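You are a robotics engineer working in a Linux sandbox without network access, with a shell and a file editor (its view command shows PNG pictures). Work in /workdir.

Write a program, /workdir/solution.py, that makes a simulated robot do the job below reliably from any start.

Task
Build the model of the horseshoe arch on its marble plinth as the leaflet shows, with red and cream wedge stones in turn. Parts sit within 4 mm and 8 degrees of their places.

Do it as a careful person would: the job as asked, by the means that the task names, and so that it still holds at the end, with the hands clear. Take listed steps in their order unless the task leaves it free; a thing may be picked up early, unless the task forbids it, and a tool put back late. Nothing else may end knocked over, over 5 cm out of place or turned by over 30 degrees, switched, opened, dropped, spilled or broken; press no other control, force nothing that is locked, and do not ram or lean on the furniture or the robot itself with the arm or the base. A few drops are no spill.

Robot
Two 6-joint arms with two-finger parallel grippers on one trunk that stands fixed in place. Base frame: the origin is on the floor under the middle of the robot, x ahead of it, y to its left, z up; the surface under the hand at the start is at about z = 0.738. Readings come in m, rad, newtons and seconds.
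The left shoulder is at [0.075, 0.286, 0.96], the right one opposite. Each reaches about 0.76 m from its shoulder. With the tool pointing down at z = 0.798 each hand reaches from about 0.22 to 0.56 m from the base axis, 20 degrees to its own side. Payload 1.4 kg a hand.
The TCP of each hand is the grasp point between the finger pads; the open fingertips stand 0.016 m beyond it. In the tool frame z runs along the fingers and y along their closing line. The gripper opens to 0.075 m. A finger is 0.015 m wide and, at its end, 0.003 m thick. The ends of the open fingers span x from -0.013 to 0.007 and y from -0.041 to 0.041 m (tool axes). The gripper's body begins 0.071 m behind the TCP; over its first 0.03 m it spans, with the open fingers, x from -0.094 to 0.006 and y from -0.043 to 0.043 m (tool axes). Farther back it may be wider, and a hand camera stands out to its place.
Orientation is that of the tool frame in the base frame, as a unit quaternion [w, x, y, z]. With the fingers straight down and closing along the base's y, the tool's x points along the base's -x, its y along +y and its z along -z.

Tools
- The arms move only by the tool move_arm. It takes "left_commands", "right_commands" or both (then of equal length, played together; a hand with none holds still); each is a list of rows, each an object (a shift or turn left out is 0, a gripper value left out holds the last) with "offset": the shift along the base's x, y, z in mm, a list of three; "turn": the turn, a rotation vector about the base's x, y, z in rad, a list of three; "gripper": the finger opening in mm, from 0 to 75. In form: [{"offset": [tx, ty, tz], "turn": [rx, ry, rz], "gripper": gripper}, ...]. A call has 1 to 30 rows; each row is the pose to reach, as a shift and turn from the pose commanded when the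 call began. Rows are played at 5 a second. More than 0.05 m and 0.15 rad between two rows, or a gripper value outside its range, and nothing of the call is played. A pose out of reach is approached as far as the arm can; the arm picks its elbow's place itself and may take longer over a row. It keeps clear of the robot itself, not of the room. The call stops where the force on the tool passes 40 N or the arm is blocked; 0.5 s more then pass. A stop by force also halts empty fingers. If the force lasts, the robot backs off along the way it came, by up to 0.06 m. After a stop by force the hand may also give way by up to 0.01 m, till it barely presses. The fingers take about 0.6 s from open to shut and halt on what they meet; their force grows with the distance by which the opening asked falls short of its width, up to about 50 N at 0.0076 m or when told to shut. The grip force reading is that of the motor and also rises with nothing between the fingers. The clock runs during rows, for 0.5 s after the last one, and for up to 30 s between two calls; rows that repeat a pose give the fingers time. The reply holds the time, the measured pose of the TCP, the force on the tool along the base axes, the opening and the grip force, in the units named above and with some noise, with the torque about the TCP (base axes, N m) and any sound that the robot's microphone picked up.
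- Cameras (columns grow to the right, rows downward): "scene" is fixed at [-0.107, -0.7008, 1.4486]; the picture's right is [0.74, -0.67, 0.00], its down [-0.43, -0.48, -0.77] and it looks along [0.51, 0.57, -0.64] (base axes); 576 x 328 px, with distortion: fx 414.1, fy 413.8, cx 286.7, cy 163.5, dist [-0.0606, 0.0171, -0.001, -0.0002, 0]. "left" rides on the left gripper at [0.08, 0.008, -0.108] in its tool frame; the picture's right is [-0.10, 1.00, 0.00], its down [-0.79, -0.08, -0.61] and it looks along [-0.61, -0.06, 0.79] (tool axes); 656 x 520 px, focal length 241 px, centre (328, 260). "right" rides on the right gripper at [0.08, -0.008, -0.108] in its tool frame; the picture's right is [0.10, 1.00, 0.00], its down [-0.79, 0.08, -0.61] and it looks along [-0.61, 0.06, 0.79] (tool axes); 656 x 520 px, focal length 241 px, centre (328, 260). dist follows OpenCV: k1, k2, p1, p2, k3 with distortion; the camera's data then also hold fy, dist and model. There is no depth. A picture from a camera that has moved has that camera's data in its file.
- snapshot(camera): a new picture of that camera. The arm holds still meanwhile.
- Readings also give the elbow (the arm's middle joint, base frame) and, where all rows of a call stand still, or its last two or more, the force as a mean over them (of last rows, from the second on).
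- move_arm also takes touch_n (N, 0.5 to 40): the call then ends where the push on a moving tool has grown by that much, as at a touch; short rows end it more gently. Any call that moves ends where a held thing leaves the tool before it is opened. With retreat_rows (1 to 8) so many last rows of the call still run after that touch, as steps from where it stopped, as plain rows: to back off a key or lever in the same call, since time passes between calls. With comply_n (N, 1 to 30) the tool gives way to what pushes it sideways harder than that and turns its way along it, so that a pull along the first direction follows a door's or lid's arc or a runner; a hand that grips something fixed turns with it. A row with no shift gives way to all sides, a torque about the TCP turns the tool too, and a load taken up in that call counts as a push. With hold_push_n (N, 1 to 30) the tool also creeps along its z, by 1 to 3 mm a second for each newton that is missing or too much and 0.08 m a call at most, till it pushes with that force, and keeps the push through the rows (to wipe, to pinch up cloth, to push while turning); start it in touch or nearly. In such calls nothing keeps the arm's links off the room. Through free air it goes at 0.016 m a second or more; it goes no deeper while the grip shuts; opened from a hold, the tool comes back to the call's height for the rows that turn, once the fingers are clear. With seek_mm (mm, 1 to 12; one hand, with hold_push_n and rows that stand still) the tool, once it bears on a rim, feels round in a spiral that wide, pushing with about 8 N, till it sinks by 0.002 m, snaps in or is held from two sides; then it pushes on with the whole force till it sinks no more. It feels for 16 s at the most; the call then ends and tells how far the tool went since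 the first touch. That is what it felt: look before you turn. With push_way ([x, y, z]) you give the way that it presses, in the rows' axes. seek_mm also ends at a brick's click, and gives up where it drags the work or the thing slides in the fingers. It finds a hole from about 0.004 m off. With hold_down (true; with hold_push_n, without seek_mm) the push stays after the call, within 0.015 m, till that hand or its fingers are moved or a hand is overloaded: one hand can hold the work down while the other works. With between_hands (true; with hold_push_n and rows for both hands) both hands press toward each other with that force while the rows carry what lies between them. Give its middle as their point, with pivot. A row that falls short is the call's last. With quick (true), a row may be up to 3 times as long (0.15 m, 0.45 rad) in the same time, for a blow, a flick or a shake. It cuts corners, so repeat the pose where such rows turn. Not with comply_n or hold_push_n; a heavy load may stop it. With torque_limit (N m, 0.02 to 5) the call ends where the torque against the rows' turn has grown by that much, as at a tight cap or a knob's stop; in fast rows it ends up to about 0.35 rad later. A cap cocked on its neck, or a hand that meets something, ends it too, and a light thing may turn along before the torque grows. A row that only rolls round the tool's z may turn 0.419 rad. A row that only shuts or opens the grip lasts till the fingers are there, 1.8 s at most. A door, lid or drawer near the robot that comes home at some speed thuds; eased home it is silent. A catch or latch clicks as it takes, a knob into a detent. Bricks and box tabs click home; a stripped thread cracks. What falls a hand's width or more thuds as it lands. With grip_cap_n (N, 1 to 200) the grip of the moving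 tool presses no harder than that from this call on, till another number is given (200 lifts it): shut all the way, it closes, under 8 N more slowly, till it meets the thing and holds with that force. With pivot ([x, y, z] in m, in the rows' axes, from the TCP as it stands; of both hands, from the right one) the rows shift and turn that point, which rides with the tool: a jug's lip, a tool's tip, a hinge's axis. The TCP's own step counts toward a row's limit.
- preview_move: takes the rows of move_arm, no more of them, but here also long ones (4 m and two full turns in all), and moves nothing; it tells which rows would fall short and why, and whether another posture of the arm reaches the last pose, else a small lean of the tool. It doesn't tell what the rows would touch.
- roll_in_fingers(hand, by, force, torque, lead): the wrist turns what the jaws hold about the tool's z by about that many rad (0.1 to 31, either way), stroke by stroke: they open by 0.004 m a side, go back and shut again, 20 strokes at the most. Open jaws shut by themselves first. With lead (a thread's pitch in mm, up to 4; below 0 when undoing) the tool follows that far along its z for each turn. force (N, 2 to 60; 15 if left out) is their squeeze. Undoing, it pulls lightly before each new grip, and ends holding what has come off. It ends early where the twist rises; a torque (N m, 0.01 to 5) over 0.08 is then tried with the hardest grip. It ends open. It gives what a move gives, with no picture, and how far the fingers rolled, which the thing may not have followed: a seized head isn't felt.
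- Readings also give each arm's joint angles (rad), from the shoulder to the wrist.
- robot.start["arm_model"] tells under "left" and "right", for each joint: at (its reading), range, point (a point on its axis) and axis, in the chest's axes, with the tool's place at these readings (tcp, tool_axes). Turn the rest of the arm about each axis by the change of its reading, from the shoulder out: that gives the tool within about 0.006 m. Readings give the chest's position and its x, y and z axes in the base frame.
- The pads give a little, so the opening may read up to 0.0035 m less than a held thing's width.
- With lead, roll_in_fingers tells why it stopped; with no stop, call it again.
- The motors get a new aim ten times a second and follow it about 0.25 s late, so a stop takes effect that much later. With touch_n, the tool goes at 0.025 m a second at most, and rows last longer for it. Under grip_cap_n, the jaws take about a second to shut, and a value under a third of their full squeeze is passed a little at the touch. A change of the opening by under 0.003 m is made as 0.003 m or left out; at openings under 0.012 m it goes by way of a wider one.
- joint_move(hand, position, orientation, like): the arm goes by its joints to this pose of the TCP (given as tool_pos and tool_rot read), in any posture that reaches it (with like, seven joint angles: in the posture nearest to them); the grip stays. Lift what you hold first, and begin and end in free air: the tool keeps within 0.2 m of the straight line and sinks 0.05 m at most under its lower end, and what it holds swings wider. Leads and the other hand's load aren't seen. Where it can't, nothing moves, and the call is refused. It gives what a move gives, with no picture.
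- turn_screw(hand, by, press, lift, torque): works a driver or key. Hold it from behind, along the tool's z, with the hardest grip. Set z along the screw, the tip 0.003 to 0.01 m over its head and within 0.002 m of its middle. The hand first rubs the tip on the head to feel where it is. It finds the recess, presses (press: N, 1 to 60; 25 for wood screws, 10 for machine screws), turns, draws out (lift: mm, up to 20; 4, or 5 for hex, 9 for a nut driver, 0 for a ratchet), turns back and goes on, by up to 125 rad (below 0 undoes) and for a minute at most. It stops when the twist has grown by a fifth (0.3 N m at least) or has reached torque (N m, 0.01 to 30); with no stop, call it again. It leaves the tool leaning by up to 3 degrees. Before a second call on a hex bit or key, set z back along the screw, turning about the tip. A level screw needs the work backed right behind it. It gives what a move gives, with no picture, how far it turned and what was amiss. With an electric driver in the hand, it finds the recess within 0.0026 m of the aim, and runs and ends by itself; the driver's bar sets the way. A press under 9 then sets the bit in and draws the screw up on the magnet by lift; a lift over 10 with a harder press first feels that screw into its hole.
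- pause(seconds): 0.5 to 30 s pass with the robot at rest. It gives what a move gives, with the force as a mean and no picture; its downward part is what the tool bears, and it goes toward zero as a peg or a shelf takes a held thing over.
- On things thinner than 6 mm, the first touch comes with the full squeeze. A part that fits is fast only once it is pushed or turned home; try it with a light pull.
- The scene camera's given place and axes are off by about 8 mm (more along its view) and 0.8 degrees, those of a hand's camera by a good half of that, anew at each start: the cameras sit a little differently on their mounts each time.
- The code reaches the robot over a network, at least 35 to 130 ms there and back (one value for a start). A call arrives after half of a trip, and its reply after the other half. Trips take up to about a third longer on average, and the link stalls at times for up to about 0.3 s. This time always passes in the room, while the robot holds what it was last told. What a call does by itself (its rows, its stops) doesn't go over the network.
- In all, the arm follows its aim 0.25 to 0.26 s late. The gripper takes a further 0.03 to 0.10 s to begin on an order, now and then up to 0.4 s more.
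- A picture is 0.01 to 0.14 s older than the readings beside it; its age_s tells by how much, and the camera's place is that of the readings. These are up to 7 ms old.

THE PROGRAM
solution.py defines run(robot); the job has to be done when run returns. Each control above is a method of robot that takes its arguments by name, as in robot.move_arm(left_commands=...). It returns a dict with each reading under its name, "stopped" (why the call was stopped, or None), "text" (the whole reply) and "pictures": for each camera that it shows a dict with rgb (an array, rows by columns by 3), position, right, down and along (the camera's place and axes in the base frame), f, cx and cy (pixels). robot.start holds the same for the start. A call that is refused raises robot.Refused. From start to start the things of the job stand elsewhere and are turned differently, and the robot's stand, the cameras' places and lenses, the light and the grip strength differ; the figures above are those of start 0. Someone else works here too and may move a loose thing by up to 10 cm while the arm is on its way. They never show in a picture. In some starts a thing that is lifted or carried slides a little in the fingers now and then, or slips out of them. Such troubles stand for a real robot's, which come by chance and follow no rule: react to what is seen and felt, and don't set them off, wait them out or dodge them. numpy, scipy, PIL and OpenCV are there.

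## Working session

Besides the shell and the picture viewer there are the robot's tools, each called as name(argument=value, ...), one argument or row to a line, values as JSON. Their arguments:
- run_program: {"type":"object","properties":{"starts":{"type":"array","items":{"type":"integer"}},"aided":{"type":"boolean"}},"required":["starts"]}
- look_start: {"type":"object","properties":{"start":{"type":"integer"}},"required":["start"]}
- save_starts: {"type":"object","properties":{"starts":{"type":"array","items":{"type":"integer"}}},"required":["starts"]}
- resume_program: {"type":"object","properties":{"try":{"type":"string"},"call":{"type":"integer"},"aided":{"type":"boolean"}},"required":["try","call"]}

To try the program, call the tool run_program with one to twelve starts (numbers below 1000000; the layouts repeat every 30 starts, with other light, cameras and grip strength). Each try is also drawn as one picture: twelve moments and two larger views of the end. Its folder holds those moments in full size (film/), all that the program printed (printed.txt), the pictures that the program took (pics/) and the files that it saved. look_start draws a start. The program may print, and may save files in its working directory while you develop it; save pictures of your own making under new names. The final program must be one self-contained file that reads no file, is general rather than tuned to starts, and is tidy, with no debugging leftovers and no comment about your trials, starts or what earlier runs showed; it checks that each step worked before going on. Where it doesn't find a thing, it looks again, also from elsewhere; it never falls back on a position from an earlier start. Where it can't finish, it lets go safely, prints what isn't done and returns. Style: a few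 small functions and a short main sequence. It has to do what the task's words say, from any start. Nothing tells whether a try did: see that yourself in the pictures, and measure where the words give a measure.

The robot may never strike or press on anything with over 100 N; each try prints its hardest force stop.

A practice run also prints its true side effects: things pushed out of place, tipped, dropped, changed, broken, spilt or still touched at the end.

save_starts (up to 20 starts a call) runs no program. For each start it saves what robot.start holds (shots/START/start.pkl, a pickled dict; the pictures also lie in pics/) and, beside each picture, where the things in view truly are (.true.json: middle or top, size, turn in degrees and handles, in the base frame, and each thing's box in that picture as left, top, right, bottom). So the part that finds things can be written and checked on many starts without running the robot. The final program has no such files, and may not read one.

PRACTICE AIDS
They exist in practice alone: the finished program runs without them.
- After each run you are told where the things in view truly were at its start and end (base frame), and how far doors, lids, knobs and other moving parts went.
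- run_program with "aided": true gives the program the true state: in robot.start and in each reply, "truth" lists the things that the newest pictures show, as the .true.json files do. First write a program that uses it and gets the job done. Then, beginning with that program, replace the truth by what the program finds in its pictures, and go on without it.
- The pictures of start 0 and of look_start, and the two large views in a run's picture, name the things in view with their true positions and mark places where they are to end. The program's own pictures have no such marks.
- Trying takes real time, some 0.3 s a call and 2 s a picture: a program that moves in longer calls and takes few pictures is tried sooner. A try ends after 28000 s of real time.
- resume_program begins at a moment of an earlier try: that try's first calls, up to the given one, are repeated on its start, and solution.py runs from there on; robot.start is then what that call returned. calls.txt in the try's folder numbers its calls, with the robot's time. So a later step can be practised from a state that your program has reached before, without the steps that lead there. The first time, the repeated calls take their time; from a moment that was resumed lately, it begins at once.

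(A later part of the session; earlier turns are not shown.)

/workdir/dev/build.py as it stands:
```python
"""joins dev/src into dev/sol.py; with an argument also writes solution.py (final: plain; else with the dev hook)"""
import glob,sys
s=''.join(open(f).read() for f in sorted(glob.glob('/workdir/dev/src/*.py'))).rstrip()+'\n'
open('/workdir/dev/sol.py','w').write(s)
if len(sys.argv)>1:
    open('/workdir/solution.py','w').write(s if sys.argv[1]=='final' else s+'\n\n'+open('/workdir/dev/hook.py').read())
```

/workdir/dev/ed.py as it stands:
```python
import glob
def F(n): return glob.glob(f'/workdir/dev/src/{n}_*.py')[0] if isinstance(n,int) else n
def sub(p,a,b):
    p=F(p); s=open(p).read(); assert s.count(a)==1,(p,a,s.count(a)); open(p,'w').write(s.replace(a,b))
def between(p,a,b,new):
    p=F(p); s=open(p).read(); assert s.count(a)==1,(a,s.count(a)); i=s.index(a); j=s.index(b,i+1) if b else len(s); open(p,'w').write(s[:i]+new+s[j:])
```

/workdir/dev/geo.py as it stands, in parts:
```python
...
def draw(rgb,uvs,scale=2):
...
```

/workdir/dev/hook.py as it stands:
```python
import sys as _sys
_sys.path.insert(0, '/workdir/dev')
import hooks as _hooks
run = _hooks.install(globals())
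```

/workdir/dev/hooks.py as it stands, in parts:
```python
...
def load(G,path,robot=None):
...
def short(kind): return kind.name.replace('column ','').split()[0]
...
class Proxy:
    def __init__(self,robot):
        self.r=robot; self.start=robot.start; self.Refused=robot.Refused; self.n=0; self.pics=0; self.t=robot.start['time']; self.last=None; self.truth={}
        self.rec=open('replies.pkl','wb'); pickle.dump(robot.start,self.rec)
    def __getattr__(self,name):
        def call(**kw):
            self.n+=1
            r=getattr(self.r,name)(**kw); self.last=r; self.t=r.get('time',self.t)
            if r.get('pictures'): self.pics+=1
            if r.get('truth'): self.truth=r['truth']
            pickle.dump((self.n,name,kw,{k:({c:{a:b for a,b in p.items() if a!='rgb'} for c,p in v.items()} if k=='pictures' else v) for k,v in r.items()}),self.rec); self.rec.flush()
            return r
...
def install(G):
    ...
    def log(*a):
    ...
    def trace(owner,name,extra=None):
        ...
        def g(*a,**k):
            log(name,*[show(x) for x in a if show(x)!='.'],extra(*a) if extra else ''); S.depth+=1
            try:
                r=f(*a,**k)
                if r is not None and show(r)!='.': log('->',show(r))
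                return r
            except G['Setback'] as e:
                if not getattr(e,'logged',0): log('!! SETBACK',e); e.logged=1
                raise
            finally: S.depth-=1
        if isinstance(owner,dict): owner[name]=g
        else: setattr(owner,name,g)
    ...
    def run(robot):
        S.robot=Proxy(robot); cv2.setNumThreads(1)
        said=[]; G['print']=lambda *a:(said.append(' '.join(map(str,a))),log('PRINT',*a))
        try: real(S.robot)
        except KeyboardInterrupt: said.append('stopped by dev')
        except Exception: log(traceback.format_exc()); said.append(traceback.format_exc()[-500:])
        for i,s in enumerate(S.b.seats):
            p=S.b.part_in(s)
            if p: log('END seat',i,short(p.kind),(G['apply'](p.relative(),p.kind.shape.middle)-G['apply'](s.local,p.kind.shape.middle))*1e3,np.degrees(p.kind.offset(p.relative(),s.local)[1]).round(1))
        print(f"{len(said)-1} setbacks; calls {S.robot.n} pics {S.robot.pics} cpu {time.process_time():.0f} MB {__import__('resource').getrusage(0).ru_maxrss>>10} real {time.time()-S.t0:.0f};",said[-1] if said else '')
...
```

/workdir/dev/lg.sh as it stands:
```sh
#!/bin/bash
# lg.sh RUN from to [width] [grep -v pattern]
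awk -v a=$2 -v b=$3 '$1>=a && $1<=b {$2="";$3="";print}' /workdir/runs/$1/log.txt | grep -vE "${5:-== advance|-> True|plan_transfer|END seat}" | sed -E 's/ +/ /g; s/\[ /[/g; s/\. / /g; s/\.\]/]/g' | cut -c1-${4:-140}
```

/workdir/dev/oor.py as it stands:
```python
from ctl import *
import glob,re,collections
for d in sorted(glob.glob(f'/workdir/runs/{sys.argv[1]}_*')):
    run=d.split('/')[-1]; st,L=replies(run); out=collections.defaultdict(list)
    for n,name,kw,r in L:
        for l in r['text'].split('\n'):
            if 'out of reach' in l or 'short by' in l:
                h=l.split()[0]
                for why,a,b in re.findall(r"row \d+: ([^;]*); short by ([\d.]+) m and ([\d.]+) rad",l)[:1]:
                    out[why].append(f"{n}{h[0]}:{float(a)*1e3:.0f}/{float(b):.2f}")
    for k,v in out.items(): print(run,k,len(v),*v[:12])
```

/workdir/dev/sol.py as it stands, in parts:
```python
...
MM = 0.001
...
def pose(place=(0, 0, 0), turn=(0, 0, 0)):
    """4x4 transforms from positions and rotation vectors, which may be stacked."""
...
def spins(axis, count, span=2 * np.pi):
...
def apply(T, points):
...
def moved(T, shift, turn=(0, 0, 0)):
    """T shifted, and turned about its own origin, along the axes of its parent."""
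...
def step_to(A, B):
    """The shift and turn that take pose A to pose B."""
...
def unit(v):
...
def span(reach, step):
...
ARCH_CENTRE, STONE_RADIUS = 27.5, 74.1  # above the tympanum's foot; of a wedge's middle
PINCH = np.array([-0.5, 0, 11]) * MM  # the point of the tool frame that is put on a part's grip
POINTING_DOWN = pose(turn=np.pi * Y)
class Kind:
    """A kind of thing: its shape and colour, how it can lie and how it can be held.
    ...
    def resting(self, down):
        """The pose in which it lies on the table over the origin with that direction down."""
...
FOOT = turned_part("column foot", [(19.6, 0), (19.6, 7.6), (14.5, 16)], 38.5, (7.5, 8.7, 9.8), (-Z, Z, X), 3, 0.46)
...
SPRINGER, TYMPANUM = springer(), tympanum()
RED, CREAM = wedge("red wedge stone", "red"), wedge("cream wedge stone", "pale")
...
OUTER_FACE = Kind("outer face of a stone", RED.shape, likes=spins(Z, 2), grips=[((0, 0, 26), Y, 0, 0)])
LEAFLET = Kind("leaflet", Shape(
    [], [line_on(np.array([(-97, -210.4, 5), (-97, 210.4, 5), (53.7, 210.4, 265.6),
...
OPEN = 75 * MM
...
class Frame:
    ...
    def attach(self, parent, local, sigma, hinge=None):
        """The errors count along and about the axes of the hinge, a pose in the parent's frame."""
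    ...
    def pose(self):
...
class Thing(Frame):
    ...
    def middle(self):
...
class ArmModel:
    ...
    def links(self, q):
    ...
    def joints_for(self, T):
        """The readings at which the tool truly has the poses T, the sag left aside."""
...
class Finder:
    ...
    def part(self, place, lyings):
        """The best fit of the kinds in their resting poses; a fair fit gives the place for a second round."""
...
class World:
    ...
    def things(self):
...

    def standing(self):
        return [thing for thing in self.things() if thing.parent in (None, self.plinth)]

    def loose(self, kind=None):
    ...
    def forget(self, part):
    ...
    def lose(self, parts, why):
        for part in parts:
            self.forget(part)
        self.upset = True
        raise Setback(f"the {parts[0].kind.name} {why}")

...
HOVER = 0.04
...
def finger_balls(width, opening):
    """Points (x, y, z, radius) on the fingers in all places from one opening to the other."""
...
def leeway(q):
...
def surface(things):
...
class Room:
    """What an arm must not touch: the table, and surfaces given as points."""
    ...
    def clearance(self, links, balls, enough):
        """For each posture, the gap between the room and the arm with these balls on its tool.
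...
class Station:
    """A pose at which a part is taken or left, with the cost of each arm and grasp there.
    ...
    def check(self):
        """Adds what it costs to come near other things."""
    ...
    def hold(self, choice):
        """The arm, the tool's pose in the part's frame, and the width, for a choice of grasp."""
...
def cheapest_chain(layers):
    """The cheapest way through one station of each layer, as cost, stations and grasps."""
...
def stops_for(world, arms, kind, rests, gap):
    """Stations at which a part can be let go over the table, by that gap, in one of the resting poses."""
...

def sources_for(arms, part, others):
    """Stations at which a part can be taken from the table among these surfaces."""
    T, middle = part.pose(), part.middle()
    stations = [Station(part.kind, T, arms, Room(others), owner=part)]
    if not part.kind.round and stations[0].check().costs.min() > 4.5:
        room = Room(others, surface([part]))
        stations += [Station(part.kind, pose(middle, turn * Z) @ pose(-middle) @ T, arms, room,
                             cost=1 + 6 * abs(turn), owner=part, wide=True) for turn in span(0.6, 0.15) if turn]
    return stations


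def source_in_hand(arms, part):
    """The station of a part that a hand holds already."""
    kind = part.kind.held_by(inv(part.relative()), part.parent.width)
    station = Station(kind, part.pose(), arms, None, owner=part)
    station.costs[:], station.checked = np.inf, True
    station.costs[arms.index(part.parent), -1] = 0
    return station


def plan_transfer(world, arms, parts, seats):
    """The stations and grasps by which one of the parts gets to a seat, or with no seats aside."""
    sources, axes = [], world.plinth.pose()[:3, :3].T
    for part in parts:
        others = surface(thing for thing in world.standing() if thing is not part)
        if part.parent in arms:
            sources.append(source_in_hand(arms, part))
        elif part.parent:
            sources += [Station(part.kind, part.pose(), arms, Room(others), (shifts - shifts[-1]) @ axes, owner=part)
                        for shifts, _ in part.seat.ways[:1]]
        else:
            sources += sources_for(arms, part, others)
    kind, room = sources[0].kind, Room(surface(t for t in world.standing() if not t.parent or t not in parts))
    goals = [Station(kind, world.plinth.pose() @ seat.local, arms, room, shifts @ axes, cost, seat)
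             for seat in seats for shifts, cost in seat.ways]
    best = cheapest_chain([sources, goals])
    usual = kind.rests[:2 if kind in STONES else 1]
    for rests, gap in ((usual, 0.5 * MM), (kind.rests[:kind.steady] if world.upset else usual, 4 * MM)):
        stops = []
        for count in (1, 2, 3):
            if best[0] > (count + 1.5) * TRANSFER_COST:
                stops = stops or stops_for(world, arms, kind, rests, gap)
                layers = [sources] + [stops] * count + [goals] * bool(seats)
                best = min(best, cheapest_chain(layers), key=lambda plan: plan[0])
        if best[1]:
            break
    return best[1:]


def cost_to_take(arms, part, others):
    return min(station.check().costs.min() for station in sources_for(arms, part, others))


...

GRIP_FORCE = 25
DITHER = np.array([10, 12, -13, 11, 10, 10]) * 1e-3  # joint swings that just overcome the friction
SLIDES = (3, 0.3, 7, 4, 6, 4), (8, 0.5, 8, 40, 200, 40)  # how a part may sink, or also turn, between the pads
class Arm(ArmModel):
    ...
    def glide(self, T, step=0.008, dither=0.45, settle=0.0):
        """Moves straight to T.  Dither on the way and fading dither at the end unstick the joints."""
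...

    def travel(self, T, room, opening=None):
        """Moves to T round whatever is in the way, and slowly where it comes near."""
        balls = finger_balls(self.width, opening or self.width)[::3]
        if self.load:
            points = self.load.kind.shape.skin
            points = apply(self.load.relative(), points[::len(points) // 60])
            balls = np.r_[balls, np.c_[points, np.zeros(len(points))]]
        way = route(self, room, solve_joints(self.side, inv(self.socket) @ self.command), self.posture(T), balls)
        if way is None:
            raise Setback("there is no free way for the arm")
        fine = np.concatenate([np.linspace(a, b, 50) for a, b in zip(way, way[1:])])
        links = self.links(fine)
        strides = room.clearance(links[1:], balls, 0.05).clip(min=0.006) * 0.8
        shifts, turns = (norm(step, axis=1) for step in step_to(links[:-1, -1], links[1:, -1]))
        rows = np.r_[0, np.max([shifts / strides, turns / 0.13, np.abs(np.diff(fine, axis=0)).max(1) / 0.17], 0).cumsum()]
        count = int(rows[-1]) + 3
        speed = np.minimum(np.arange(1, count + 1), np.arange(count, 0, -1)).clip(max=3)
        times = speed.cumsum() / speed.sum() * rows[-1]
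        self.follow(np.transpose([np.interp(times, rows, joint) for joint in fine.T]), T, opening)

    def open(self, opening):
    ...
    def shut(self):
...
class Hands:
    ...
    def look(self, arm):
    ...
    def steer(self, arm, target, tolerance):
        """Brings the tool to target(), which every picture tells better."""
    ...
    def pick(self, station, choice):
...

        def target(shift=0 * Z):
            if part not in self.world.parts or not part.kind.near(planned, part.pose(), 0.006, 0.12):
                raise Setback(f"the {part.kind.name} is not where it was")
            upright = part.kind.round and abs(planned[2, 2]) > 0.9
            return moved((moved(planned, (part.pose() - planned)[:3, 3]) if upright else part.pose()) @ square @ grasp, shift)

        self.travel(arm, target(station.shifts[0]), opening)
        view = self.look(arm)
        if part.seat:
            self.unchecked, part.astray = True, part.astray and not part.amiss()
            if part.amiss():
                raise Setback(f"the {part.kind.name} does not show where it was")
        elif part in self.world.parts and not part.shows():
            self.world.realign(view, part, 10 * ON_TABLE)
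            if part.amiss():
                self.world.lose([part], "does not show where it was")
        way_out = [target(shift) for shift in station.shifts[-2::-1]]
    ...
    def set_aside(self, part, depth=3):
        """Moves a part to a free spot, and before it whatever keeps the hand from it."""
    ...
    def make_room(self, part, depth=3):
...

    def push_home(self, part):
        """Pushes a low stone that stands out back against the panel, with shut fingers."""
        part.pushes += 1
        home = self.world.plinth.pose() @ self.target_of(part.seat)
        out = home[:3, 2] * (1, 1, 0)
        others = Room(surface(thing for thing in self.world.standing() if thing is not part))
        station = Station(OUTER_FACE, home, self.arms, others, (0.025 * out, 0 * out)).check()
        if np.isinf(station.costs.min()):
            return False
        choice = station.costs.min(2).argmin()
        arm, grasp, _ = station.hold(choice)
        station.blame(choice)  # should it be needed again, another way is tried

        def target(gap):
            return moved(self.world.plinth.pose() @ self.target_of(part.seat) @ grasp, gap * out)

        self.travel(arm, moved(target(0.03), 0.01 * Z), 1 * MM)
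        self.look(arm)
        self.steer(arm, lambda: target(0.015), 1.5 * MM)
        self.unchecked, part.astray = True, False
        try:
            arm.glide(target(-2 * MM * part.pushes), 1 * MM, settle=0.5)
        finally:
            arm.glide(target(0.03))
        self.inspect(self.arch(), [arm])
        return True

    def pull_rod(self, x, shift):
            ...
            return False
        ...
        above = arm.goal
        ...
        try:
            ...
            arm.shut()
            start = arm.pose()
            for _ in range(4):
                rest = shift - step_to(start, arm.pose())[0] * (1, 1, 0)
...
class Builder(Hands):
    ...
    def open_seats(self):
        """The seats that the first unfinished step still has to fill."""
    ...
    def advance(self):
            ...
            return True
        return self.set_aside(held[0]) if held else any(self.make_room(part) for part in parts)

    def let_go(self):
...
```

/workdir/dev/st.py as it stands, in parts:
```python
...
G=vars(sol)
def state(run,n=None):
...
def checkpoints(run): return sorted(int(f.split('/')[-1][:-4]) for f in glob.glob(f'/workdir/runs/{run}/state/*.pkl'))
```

View /workdir/tmp/m.png

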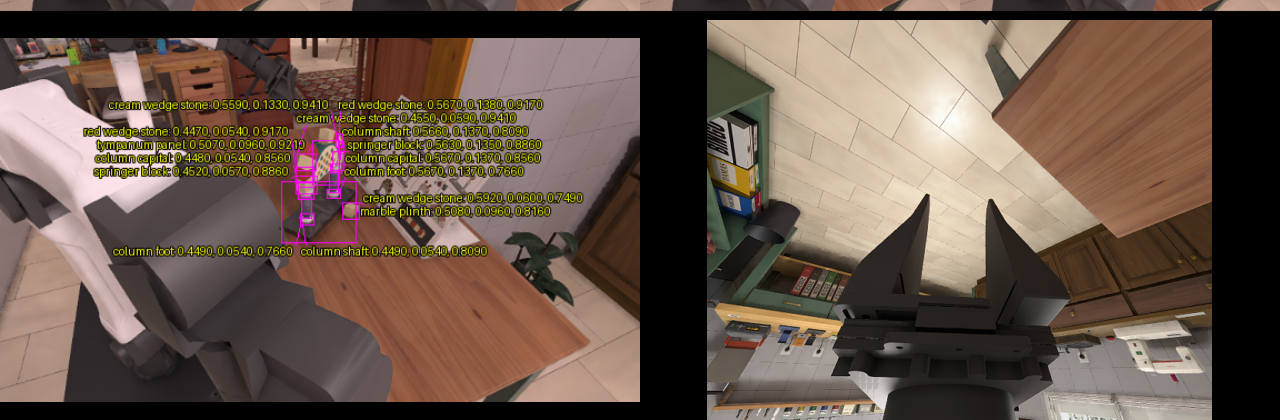

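```bash
cd /workdir/dev; export OMP_NUM_THREADS=1; cat > t3.py <<'E'
from st import *
np.set_printoptions(precision=1,suppress=True,linewidth=200)
b=state('023_start74',257); w=b.world; part=w.loose(SPRINGER)[0]; T=part.pose(); arm=b.arms[0]; m=part.middle()
print(arm.base.pose()[:3,3]*1e3,w.belief.mean[arm.offsets]*1e3)
for turn in (0,.3,.6,.75,-.6,-.75):
    tools=pose(m,turn*Z)@pose(-m)@T@SPRINGER.grasps
    q=arm.joints_for(tools); q2=arm.joints_for(moved(tools,.04*Z)); ok=(leeway(q)>0)&(tools[:,2,2]<-.2)
    gap=Room(surface([])).clearance(tools[:,None],finger_balls(OPEN,OPEN),.012)
    print(turn,[(int(np.degrees(np.arccos(-t[2,2]))),int(t[2,3]*1e3-738),int(100*a),int(100*c),int(g*1e3)) for t,a,c,g in zip(tools[ok],leeway(q)[ok],leeway(q2)[ok],gap[ok])])
E
python t3.py; cat ../runs/0{19,21,23}_*/log.txt | grep "PRINT Setback" | sed 's/.*Setback: //' | cut -c1-60 | sort | uniq -c | sort -rn | grep -E "slip|slid"; cat ../runs/0{19,21,23}_*/log.txt | grep -oE " pick St\(\w+" | sort | uniq -c
```

```text
[ 61.  298.5 954.3] [ -2.4   2.1   6.1 -33.1   8.3 -31.4]
0 []
0.3 [(78, 21, 47, 55, 0), (72, 22, 39, 45, 0), (66, 24, 21, 26, 0), (78, 29, 48, 55, 0), (72, 30, 39, 44, 0), (66, 32, 21, 24, 0)]
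0.6 [(78, 21, 65, 76, 0), (72, 22, 63, 68, 0), (66, 24, 52, 55, 0), (59, 25, 32, 33, 0), (78, 29, 67, 76, 0), (72, 30, 64, 68, 0), (66, 32, 52, 54, 0), (59, 33, 31, 31, 0)]
0.75 [(78, 21, 67, 78, 0), (72, 22, 67, 72, 0), (66, 24, 56, 59, 0), (59, 25, 37, 39, 0), (78, 29, 69, 80, 0), (72, 30, 67, 71, 0), (66, 32, 56, 58, 0), (59, 33, 36, 37, 0)]
-0.6 [(59, 36, 40, 41, 1), (65, 35, 59, 61, 0), (72, 33, 70, 74, 0), (78, 32, 71, 82, 0)]
-0.75 [(53, 37, 13, 8, 12), (59, 36, 46, 46, 1), (65, 35, 63, 65, 0), (72, 33, 74, 78, 0), (78, 32, 72, 83, 0)]
      5 the red wedge stone slipped out of the fingers
      4 the cream wedge stone slipped out of the fingers
      3 the red wedge stone slid in the fingers
      3 the column capital slipped out of the fingers
      2 the tympanum panel slipped out of the fingers
      2 the springer block slipped out of the fingers
      2 the column capital slid in the fingers
      1 the cream wedge stone slid in the fingers
      1 the column shaft slipped out of the fingers
     73  pick St(capital
    222  pick St(cream
     86  pick St(foot
    307  pick St(red
     69  pick St(shaft
     77  pick St(springer
     32  pick St(tympanum
```

```bash
cd /workdir/dev; export OMP_NUM_THREADS=1; cat > e1.py <<'E'
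from ed import *
between(50,'def sources_for(','def source_in_hand(','''def sources_for(arms, part, others, shift=0 * Z):
    """Stations at which a part can be taken from the table among these surfaces: square on, or else askew."""
    T, middle, stations = moved(part.pose(), shift), part.middle() + shift, []
    askew = [turn for turn in span(0.6, 0.15) if turn and not part.kind.round]
    for turns, leans, bearable in (([0], [0], 4.5), (askew, [0], 8), ([0], (-1, 1), 8), (askew, (-1, 1), 0)):
        room = turns and Room(others, *[apply(T, part.kind.shape.skin)] * any(turns))
        stations += [Station(part.kind, pose(middle, 0.035 * lean * Y) @ pose(turn=turn * Z) @ pose(-middle) @ T,
                             arms, room, cost=abs(lean) + bool(turn) + 6 * abs(turn), owner=part, wide=bool(turn))
                     for turn, lean in product(turns, leans)]
        if any(station.check().costs.min() < bearable for station in stations):
            break
    return stations


''')
sub(50,'''def cost_to_take(arms, part, others):
    return min(station.check().costs.min() for station in sources_for(arms, part, others))
''','''def cost_to_take(arms, part, others, shift=0 * Z):
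    return min(station.check().costs.min() for station in sources_for(arms, part, others, shift))


def plan_drag(world, arms, part):
    """A station on top of a part, whose last shift draws it to where it can be taken, or None."""
    others, body = surface(world.standing(part)), apply(part.pose(), part.kind.shape.skin)
    room, body = Room(others), body[body[:, 2] > body[:, 2].min() + 5 * MM]
    top, gap = pose((*part.middle()[:2], body[:, 2].max())), min(room.tree.query(body)[0].min(), 4 * MM)
    for length in (0.04, 0.08, 0.12):
        stations = [Station(TOP_FACE, top, arms, room, (HOVER * Z, 0 * Z, shift / 2, shift)).check()
                    for shift in length * spins(Z, 12)[:, :3, 0]
                    if room.tree.query(np.linspace(body, body + shift, 12)[:, ::4])[0].min() > gap - 0.5 * MM]
        costs = {station: station.costs.min() + cost_to_take(arms, part, others, 0.8 * station.shifts[-1])
                 for station in stations if np.isfinite(station.costs.min())}
        if min(costs.values(), default=np.inf) < np.inf:
            return min(costs, key=costs.get)


def plan_raising(world, arms, panel):
    """An arm, and tool poses in the frame of the lying panel, that tip it by its upper flange onto its foot."""
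    room, hinge, best = Room(surface(world.standing(panel))), 18.45 * MM * Y, (np.inf, None, None)
    for arm, around, slope, roll in product(arms, span(1.2, 0.2), (0.25, 0.35, 0.45), spins(Z, 2)):
        rim = pose(ARCH_CENTRE * MM * Z, around * Y) @ pose(np.multiply((0, -17.2, 61.4), MM))
        tips = np.r_[0, 0, np.linspace(slope, np.pi / 2, 6)]
        tools = (pose(hinge, np.outer(tips, X)) @ pose(-hinge) @ rim @ pose(turn=np.outer((slope - tips).clip(0), X))
                 @ POINTING_DOWN @ roll @ pose(-PINCH - np.outer(np.arange(8) == 0, 0.03 * Z)))
        q = arm.joints_for(panel.pose() @ tools)
        cost = around ** 2 + 3 * slope + np.exp(-leeway(q).min() / 0.1)
        if cost < best[0] and leeway(q).min() > 0.05 and room.clearance(
                arm.links(q), finger_balls(0, 0.02), 3 * MM).min() >= 3 * MM:
            best = (cost, arm, tools)
    return best[1:]
''')
sub(40,'''    def standing(self):
        return [thing for thing in self.things() if thing.parent in (None, self.plinth)]''','''    def standing(self, but=None):
        return [thing for thing in self.things() if thing.parent in (None, self.plinth) and thing is not but]''')
sub(50,"surface(thing for thing in world.standing() if thing is not part)","surface(world.standing(part))")
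sub(60,"surface(thing for thing in self.world.standing() if thing is not part)","surface(self.world.standing(part))")
sub(20,'''LEAFLET = Kind(''','''TOP_FACE = Kind("top of a part", RED.shape, likes=spins(Z, 24), grips=[((0, 0, 7), Y, 0, 0)])
LEAFLET = Kind(''')
sub(50,'''    for rests, gap in ((usual, 0.5 * MM), (kind.rests[:kind.steady] if world.upset else usual, 4 * MM)):
''','''    tilted = [kind.resting(np.sin(tilt) * X - np.cos(tilt) * Z) for tilt in (0.8, 1.05)]  # from these a foot settles
    for rests, gap in [(usual, 0.5 * MM), *[(tilted, 0.012), (tilted, 0.035)] * (parts[0].kind is FOOT and not seats),
                       (kind.rests[:kind.steady] if world.upset else usual, 4 * MM)]:
''')
sub(60,'''        view = self.look(arm)
        if seat and not (part.kind.round''','''        if not seat and station.shifts[-1, 2] > 0.01:
            self.world.lose([part], "was turned over")
        view = self.look(arm)
        if seat and not (part.kind.round''')
sub(60,'''    def push_home(self, part):''','''    def drag(self, part):
        """Draws a part that cannot be taken where it lies over the table, with shut fingers on its top."""
        station = plan_drag(self.world, self.arms, part)
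        if station:
            arm, grasp, _ = station.hold(station.costs.min(2).argmin())
            on_top = moved(station.pose @ grasp, -part.middle())
            self.travel(arm, moved(on_top, part.middle() + HOVER * Z), 1 * MM)
            self.steer(arm, lambda: moved(on_top, part.middle() + 0.01 * Z), 2 * MM)
            try:
                arm.glide(moved(on_top, part.middle()), 0.003)
                arm.borne = [(6, PINCH, -DRAG_PRESSURE)]
                part.attach(None, moved(part.pose(), arm.draw(station.shifts[-1])), 0)
            finally:
                arm.borne = []
                arm.glide(moved(arm.goal, HOVER * Z))
            self.world.lose([part], "had to be dragged")

    def raise_panel(self, panel):
        """Stands the panel up again after it has fallen onto its face."""
        arm, tools = plan_raising(self.world, self.arms, panel)
        if arm:
            self.travel(arm, moved(panel.pose() @ tools[0], HOVER * Z), 0.02)
            self.steer(arm, lambda: panel.pose() @ tools[0], 2 * MM)
            try:
                self.steer(arm, lambda: panel.pose() @ tools[1], 1 * MM)
                arm.shut()
                for tool in tools[2:]:
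                    arm.glide(panel.pose() @ tool, 0.004)
            finally:
                arm.open(0.02)
                arm.glide(arm.goal @ pose(-0.03 * Z))
            self.world.lose([panel], "had to be raised")

    def free(self, part):
        """Does what it can for a part for which there is no way to its seat."""
        self.make_room(part)
        if np.isinf(cost_to_take(self.arms, part, surface(self.world.standing(part)))):
            return (self.raise_panel if part.kind is TYMPANUM and part.pose()[2, 2] < 0.5 else self.drag)(part)
        return part.picks < 8 and self.set_aside(part)

    def push_home(self, part):''')
sub(60,'''        self.make_room(part)
        if np.isinf''','''        if self.make_room(part):
            return True
        if not part.seat and np.isinf''')
sub(60,"any(self.make_room(part) for part in parts)","any(self.free(part) for part in parts)")
between(60,'''            start = arm.pose()
            for _ in range(4):''','''        finally:
            arm.open(width''','''            shift = arm.draw(shift)
''')
sub(60,'''    def travel(self, T, room, opening=None):''','''    def draw(self, shift):
        """Moves by a level shift against a drag, then slackens; gives how far the tool has come."""
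        start, goal = self.pose(), self.goal
        for _ in range(4):
            rest = shift - step_to(start, self.pose())[0] * (1, 1, 0)
            if rest @ unit(shift) > 3 * MM:
                self.glide(moved(self.goal, rest), 0.003)
        shift = step_to(start, self.pose())[0] * (1, 1, 0)
        self.glide(moved(goal, shift), 0.003)
        return shift

    def travel(self, T, room, opening=None):''')
sub(60,"GRIP_FORCE = 25\n","GRIP_FORCE, DRAG_PRESSURE = 25, 3.5\n")
sub(40,'''        for part in parts:
            self.forget(part)
        self.upset''','''        for part in parts:
            if part in self.parts:
                self.forget(part)
        self.upset''')
# practice: let go of a part in mid carry
sub('hooks.py','''            r=getattr(self.r,name)(**kw); self.last''','''            fake=name=='move_arm' and self.dropper and self.dropper(kw)
            r=getattr(self.r,name)(**kw)
            if fake: r=dict(r,stopped='practice: it left the tool')
            self.last''')
sub('hooks.py',"self.last=None; self.truth={}","self.last=None; self.truth={}; self.dropper=None")
sub('hooks.py','''        said=[];''','''        if cfg.get('drop'):
            rng=np.random.default_rng(int(abs(robot.start['left_tool_pos'][0])*1e6)+cfg.get('seed',0)); D=dict(part=None,rows=None,done=set())
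            def dropper(kw):
                arm=next((a for a in S.b.arms if a.load),None)
                if not arm: D['part']=None; return
                if arm.load is not D['part']:
                    k=short(arm.load.kind); D['part']=arm.load; D['rows']=int(rng.integers(3,35)) if rng.random()<cfg['drop'].get(k,0) and k not in D['done'] else None
                rows=kw.get(arm.hand+'_commands')
                if D['rows'] is None or not rows: return
                if len(rows)<=D['rows']: D['rows']-=len(rows); return
                i=D['rows']; D['rows']=None; rows=(rows+[rows[-1]]*2)[:i+2]
                kw[arm.hand+'_commands']=rows[:i]+[dict(r,gripper=arm.width*1e3+8) for r in rows[i:]]+[rows[-1]]*2
                if arm.load.kind not in G['STONES']: D['done'].add(short(arm.load.kind))
                log('DEV DROP'); return True
            S.robot.dropper=dropper
        said=[];''')
E
python e1.py; python build.py; cat > t3.py <<'E'
from st import *
np.set_printoptions(precision=1,suppress=True,linewidth=200)
b=state('023_start74',257); w=b.world; t=time.time()
st,ch=plan_transfer(w,b.arms,w.loose(SPRINGER),b.open_seats()); print(len(st),st and st[0].costs.min(),time.time()-t)
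s=plan_drag(w,b.arms,w.loose(SPRINGER)[0]); print(s and (s.shifts[-1]*1e3,s.costs.min()),time.time()-t)
b=state('023_start62',664); w=b.world; t=time.time()
s=plan_drag(w,b.arms,w.loose(CREAM)[0]); print(s and (s.shifts[-1]*1e3,s.costs.min()),time.time()-t)
b=state('023_start85',checkpoints('023_start85')[2]); w=b.world; w.upset=True
f=w.loose(FOOT)[0]
for xy in ((.35,-.15),(.55,-.3)):
  for r in (1,2):
    t=time.time(); f.attach(None,pose((*xy,0))@FOOT.rests[r],0)
    st,ch=plan_transfer(w,b.arms,[f],b.open_seats()); print('foot',r,len(st),round(time.time()-t))
    st,ch=plan_transfer(w,b.arms,[f],[]); print(' aside',[(round(np.degrees(np.arccos(s.pose[2,2]))),s.shifts[-1,2]) for s in st],round(time.time()-t))
p=w.loose(TYMPANUM)[0]; w.parts=[p]
for xy in ((.4,.3),(.55,.3),(.33,.1)):
    o=[]
    for h in spins(Z,12):
        p.attach(None,pose((*xy,0))@h@TYMPANUM.rests[1],0); a,T=plan_raising(w,b.arms,p)
        o.append(f"{np.degrees(np.arctan2(p.pose()[1,2],p.pose()[0,2])):.0f}:{a.hand[0] if a else '-'}")
    print(*o)
E
python t3.py
```

```text
3 12.123303 1.4246292114257812
(array([-40.,   0.,   0.]), np.float32(2.5651293)) 5.086232900619507
(array([ -0., -40.,   0.]), np.float32(1.9265126)) 3.815828800201416
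foot 1 4 38
 aside [(180, np.float64(0.0)), (180, np.float64(0.004))] 42
foot 2 2 4
 aside [(90, np.float64(0.0)), (46, np.float64(0.012))] 10
foot 1 4 34
 aside [(180, np.float64(0.0)), (180, np.float64(0.004))] 37
foot 2 3 5
 aside [(90, np.float64(0.0)), (46, np.float64(0.012))] 7
90:l 120:l 150:l 180:l -150:l -120:l -90:l -60:- -30:- -0:- 30:- 60:-
90:l 120:l 150:l 180:- -150:l -120:l -90:l -60:- -30:- -0:- 30:- 60:l
90:l 120:l 150:- 180:- -150:- -120:- -90:r -60:r -30:- -0:- 30:- 60:l
```

```bash
cd /workdir/dev; export OMP_NUM_THREADS=1; cat > t3.py <<'E'
from st import *
np.set_printoptions(precision=1,suppress=True,linewidth=200)
b=state('023_start85',checkpoints('023_start85')[2]); w=b.world; w.upset=True
f=w.loose(FOOT)[0]
for xy in ((.35,-.15),(.55,-.3)):
    f.attach(None,pose((*xy,0))@FOOT.rests[1],0)
    src=sources_for(b.arms,f,surface(w.standing(f))); mid=stops_for(w,b.arms,FOOT,[FOOT.rests[1]],.0005)
    print([np.flatnonzero(np.isfinite(s.costs).any((0,2)))%60*6 for s in src[:1]])
    for tilt,gap in ((1.15,.012),(1.15,.03),(1.05,.045),(1.05,.06),(.95,.06)):
        t=time.time(); stops=stops_for(w,b.arms,FOOT,[FOOT.resting(np.sin(tilt)*X-np.cos(tilt)*Z)],gap)
        for s in stops: pass
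        print(tilt,gap,cheapest_chain([src,stops])[0],cheapest_chain([src,mid,stops])[0],round(time.time()-t))
E
python t3.py
```

```text
[array([150, 156, 162, 168, 174, 180, 186, 168, 174, 180, 186, 180])]
1.15 0.012 inf inf 32
1.15 0.03 inf inf 27
1.05 0.045 inf inf 22
1.05 0.06 inf inf 21
0.95 0.06 inf inf 8
[array([150, 156, 162, 168, 174, 180, 186, 192, 198, 204, 210, 168, 174, 180, 186, 192, 180])]
1.15 0.012 inf inf 32
1.15 0.03 inf inf 25
1.05 0.045 inf inf 20
1.05 0.06 inf inf 19
0.95 0.06 inf inf 8
```

```bash
cd /workdir/dev; export OMP_NUM_THREADS=1; cat > e1.py <<'E'
from ed import *
between(50,'''    tilted = [kind''','''        stops = []''','''    for rests, gap in ((usual, 0.5 * MM), (kind.rests[:kind.steady] if world.upset else usual, 4 * MM)):
''')
sub(60,'''        if not seat and station.shifts[-1, 2] > 0.01:
            self.world.lose([part], "was turned over")
''','')
E
python e1.py; python build.py; awk '{if ($3-p>25) print $1,$3-p,$4,$5,$6,$7; p=$3}' ../runs/023_start86/log.txt | head -40 | tr '\n' ';'; echo; ./lg.sh 023_start86 350 600 110 '== advance|-> True|END seat|pic|plan_tr|advance_to|arch|inspect|-> \[\[' | head -40;  ./lg.sh 023_start86 16 22 130
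```

```text
544 54 -> [[St(cream [ 428.;553 33 -> [[St(cream [ 427.;560 41 -> [[St(cream [ 453.;568 34 -> [[St(cream [ 454.;575 41 -> [[St(cream [ 454.;583 34 -> [[St(cream [ 452.;590 41 -> [[St(cream [ 455.;598 34 -> [[St(cream [ 454.;605 40 -> [[St(cream [ 455.;613 34 -> [[St(cream [ 452.;620 43 -> [[St(cream [ 451.;630 33 -> [[St(cream [ 450.;637 43 -> [[St(cream [ 454.;645 33 -> [[St(cream [ 452.;652 42 -> [[St(cream [ 455.;660 32 -> [[St(cream [ 453.;667 43 -> [[St(cream [ 453.;675 34 -> [[St(cream [ 451.;682 44 -> [[St(cream [ 450.;690 33 -> [[St(cream [ 450.;697 44 -> [[St(cream [ 454.;705 34 -> [[St(cream [ 453.;712 47 -> [[St(cream [ 455.;720 34 -> [[St(cream [ 455.;727 52 -> [[St(cream [ 451.;735 32 -> [[St(cream [ 449.;742 44 -> [[St(cream [ 450.;750 32 -> [[St(cream [ 449.;757 45 -> [[St(cream [ 454.;767 38 -> [[St(cream [ 454.;774 45 -> [[St(cream [ 452.;782 32 -> [[St(cream [ 451.;789 53 -> [[St(cream [ 452.;799 32 -> [[St(cream [ 450.;806 55 -> [[St(cream [ 451.;814 32 -> [[St(cream [ 450.;
352 forget cream[391 -163]
352 !! SETBACK the cream wedge stone slipped out of the fingers
352 PRINT Setback: the cream wedge stone slipped out of the fingers
352 look_at [391 -163 763]
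354 find_plinth
354 look_at [427 -162 753]
364 place St(cream [428 -364 751]) 1561 right tilt 4 grip [-0.2 0.1 4.6] w30 cost 3.3 q [-13 38 105 38 96 105]
380 place St(cream [449 -54 943]) 1561 right tilt 30 grip [-0.2 -0 4.6] w30 cost 3.7 q [27 36 63 66 65 -59]
392 -> False
402 -> False
410 -> False
420 -> False
428 -> False
436 -> False
445 look_at [452 12 928] [right] [201 16 1008]
447 look_at [452 84 919] None [201 16 1008]
460 place St(red [452 58 962]) 1561 right tilt 50 grip [2 -0 2.1] w30 cost 3.7 q [34 38 63 45 51 -44]
472 look_at [452 19 934] [right] [201 16 1008]
474 look_at [452 84 919] None [201 16 1008]
487 place St(red [450 -37 962]) 780 left tilt 56 grip [2.3 -0 3 ] w30 cost 5.6 q [28 31 78 34 42 -48]
500 look_at [451 11 939] [left] [201 16 1008]
512 place St(cream [512 260 751]) 780 left tilt 32 grip [-2.1 0.3 0 ] w39 cost 5.0 q [0 37 112 -1 81 5]
527 place St(cream [451 -14 975]) 780 left tilt 46 grip [-0.4 0.1 4.4] w30 cost 3.8 q [28 33 66 54 50 -54]
542 look_at [452 8 943] [left] [202 16 1008]
547 find_plinth
553 find_plinth
553 place St(cream [452 -280 753]) 1561 right tilt 6 grip [-3.5 -0.5 -0 ] w39 cost 5.6 q [3 44 92 38 95 31]
568 place St(cream [452 -280 753]) 1561 right tilt 6 grip [-4.6 -0.2 -0.1] w39 cost 5.6 q [3 44 92 38 95 31]
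583 place St(cream [452 -280 753]) 1561 right tilt 6 grip [-3.4 -1.2 -0.1] w39 cost 5.6 q [3 44 92 38 95 32]
598 place St(cream [452 -280 753]) 1561 right tilt 6 grip [-3.8 0.2 -0.1] w39 cost 5.6 q [3 44 92 37 95 31]
16 pic7 r off [-0.9 3.4 -0.1] [-9 5 10] w74.9 n18 mar 0.72/1.0 sha 0.77/0.9 red 0.66/0.7
16 look_at [273 193 751]
19 pic8 l off [1.8 1 0.4] [-3 -13 1] w74.9 n18 mar 0.79/0.5 red 0.70/1.0 cre 0.79/1.0
19 draw_plinth_near
19 plan_stand [left right]
19 fetch_shut_in
19 -> [[St(foot [272 115 738]) St(foot [453 83 760])] [124]]
19 pick St(foot [272 115 738]) 124 left tilt 24 grip [0 0 9.8] w38 cost 2.0 q [63 35 124 30 111 -69]
20 !! SETBACK a pose was out of reach
20 PRINT Setback: a pose was out of reach
20 -> [[St(foot [272 115 738]) St(foot [453 83 760])] [124]]
20 pick St(foot [272 115 738]) 124 left tilt 24 grip [-0 -0 9.8] w38 cost 2.0 q [22 39 115 39 70 51]
```

```bash
cd /workdir/dev; export OMP_NUM_THREADS=1; cat > t3.py <<'E'
from st import *
np.set_printoptions(precision=1,suppress=True,linewidth=200)
def show(st,ch):
    for i,c in enumerate(ch):
        for s in st[i:i+2]:
            arm,g,w=s.hold(c); T=s.pose@g
            print('   ',arm.hand[0],(s.pose[:3,3]*1e3).round(),'down',-s.pose[2,:3],'gap',s.shifts[-1,2]*1e3,'tilt %.0f'%np.degrees(np.arccos(-T[2,2])),'w%.0f'%(w*1e3),'toolz',g[:3,2],'cost %.1f'%s.costs.min(2).ravel()[c])
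for n in (560,568):
    b=state('023_start86',n); w=b.world; t=time.time()
    parts=[a.load for a in b.arms if a.load] or w.loose(CREAM)
    st,ch=plan_transfer(w,b.arms,parts,b.open_seats()); print(n,len(st),round(time.time()-t)); show(st,ch)
E
python t3.py; grep -E "^ *(560|568) .*-> \[\[" ../runs/023_start86/log.txt | cut -c1-260; python oor.py 023; ./lg.sh 023_start86 380 445 100 '== advance|-> |END seat|plan_tr|advance_to|arch|inspect' | head -8; python ts.py 023_start86 380 450
```

```text
560 4 38
    r [ 453. -281.  753.] down [-0.  1. -0.] gap 0.0 tilt 6 w39 toolz [0.1 1.  0. ] cost 3.5
    r [ 356. -208.  753.] down [-0.  1. -0.] gap 4.0 tilt 6 w39 toolz [0.1 1.  0. ] cost 4.7
    r [ 356. -208.  753.] down [-0.  1. -0.] gap 4.0 tilt 54 w39 toolz [0.8 0.6 0. ] cost 5.5
    r [ 356. -208.  751.] down [ 1.  -0.  -0.2] gap 4.0 tilt 37 w39 toolz [0.8 0.6 0. ] cost 4.1
    r [ 356. -208.  751.] down [ 1.  -0.  -0.2] gap 4.0 tilt 8 w30 toolz [ 1.   0.  -0.3] cost 1.7
    r [452.  36. 975.] down [-0.3 -0.  -0.9] gap 3.09269397701826 tilt 52 w30 toolz [-1.   0.  -0.3] cost 4.1
568 4 31
    r [ 454. -282.  789.] down [0. 1. 0.] gap 0.0 tilt 5 w39 toolz [0.1 1.  0. ] cost 0.0
    r [ 452. -280.  753.] down [-0.  1. -0.] gap 4.0 tilt 6 w39 toolz [0.1 1.  0. ] cost 5.6
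    r [ 452. -280.  753.] down [-0.  1. -0.] gap 4.0 tilt 54 w39 toolz [0.8 0.6 0. ] cost 5.4
    r [ 404. -244.  751.] down [ 1.  -0.  -0.2] gap 4.0 tilt 37 w39 toolz [0.8 0.6 0. ] cost 4.0
    r [ 404. -244.  751.] down [ 1.  -0.  -0.2] gap 4.0 tilt 8 w30 toolz [ 1.   0.  -0.3] cost 1.6
    r [452.  36. 975.] down [-0.3 -0.  -0.9] gap 3.09269397701826 tilt 52 w30 toolz [-1.   0.  -0.3] cost 4.1
 560  1255  315   -> [[St(cream [ 453. -281.  753.]) St(cream [ 356. -208.  753.]) St(cream [ 356. -208.  751.]) St(cream [452.  36. 975.])] [1169 1161 828]]
 568  1298  350   -> [[St(cream [ 454. -282.  789.]) St(cream [ 452. -280.  753.]) St(cream [ 404. -244.  751.]) St(cream [452.  36. 975.])] [1561 1162 829]]
023_start86 the arm would meet the robot's body 1 20l:9/0.09
380 pic146 r off [-0.3 -1 -3.4] [1 6 -0] w29.6 n18 mar 0.46/0.1 cre 0.78/0.8 red 0.49/0.8 load [-0.3
380 place St(cream [449 -54 943]) 1561 right tilt 30 grip [-0.2 -0 4.6] w30 cost 3.7 q [27 36 63 66 
382 pic147 r off [0.6 -0.4 -3.3] [-4 4 1] w29.6 n18 mar 0.77/0.3 cre 0.94/0.8 red 0.66/1.0 load [-0 
384 pic148 r off [0.7 0.3 1.1] [2 -7 2] w29.6 n18 mar 0.80/0.3 cre 0.94/0.8 red 0.74/0.8 load [0.1 -
386 pic149 r off [0.8 0.3 -2.4] [-5 -2 4] w29.6 n18 mar 0.80/0.3 cre 0.96/0.8 red 0.78/0.7 load [0.2
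388 pic150 r off [-0.2 -1.1 1.5] [3 -3 0] w29.6 n18 mar 0.81/0.3 cre 0.97/0.8 red 0.75/0.7 load [0.2
390 pic151 r off [-0 -2.2 1.9] [-3 -6 -4] w29.6 n18 mar 0.80/0.3 cre 0.98/0.8 red 0.72/0.7 load [0.2
392 pic152 r off [0.1 -3.2 2.4] [-3 -1 -2] w29.6 n18 mar 0.79/0.3 cre 0.98/0.8 red 0.76/0.7 load [0.
```

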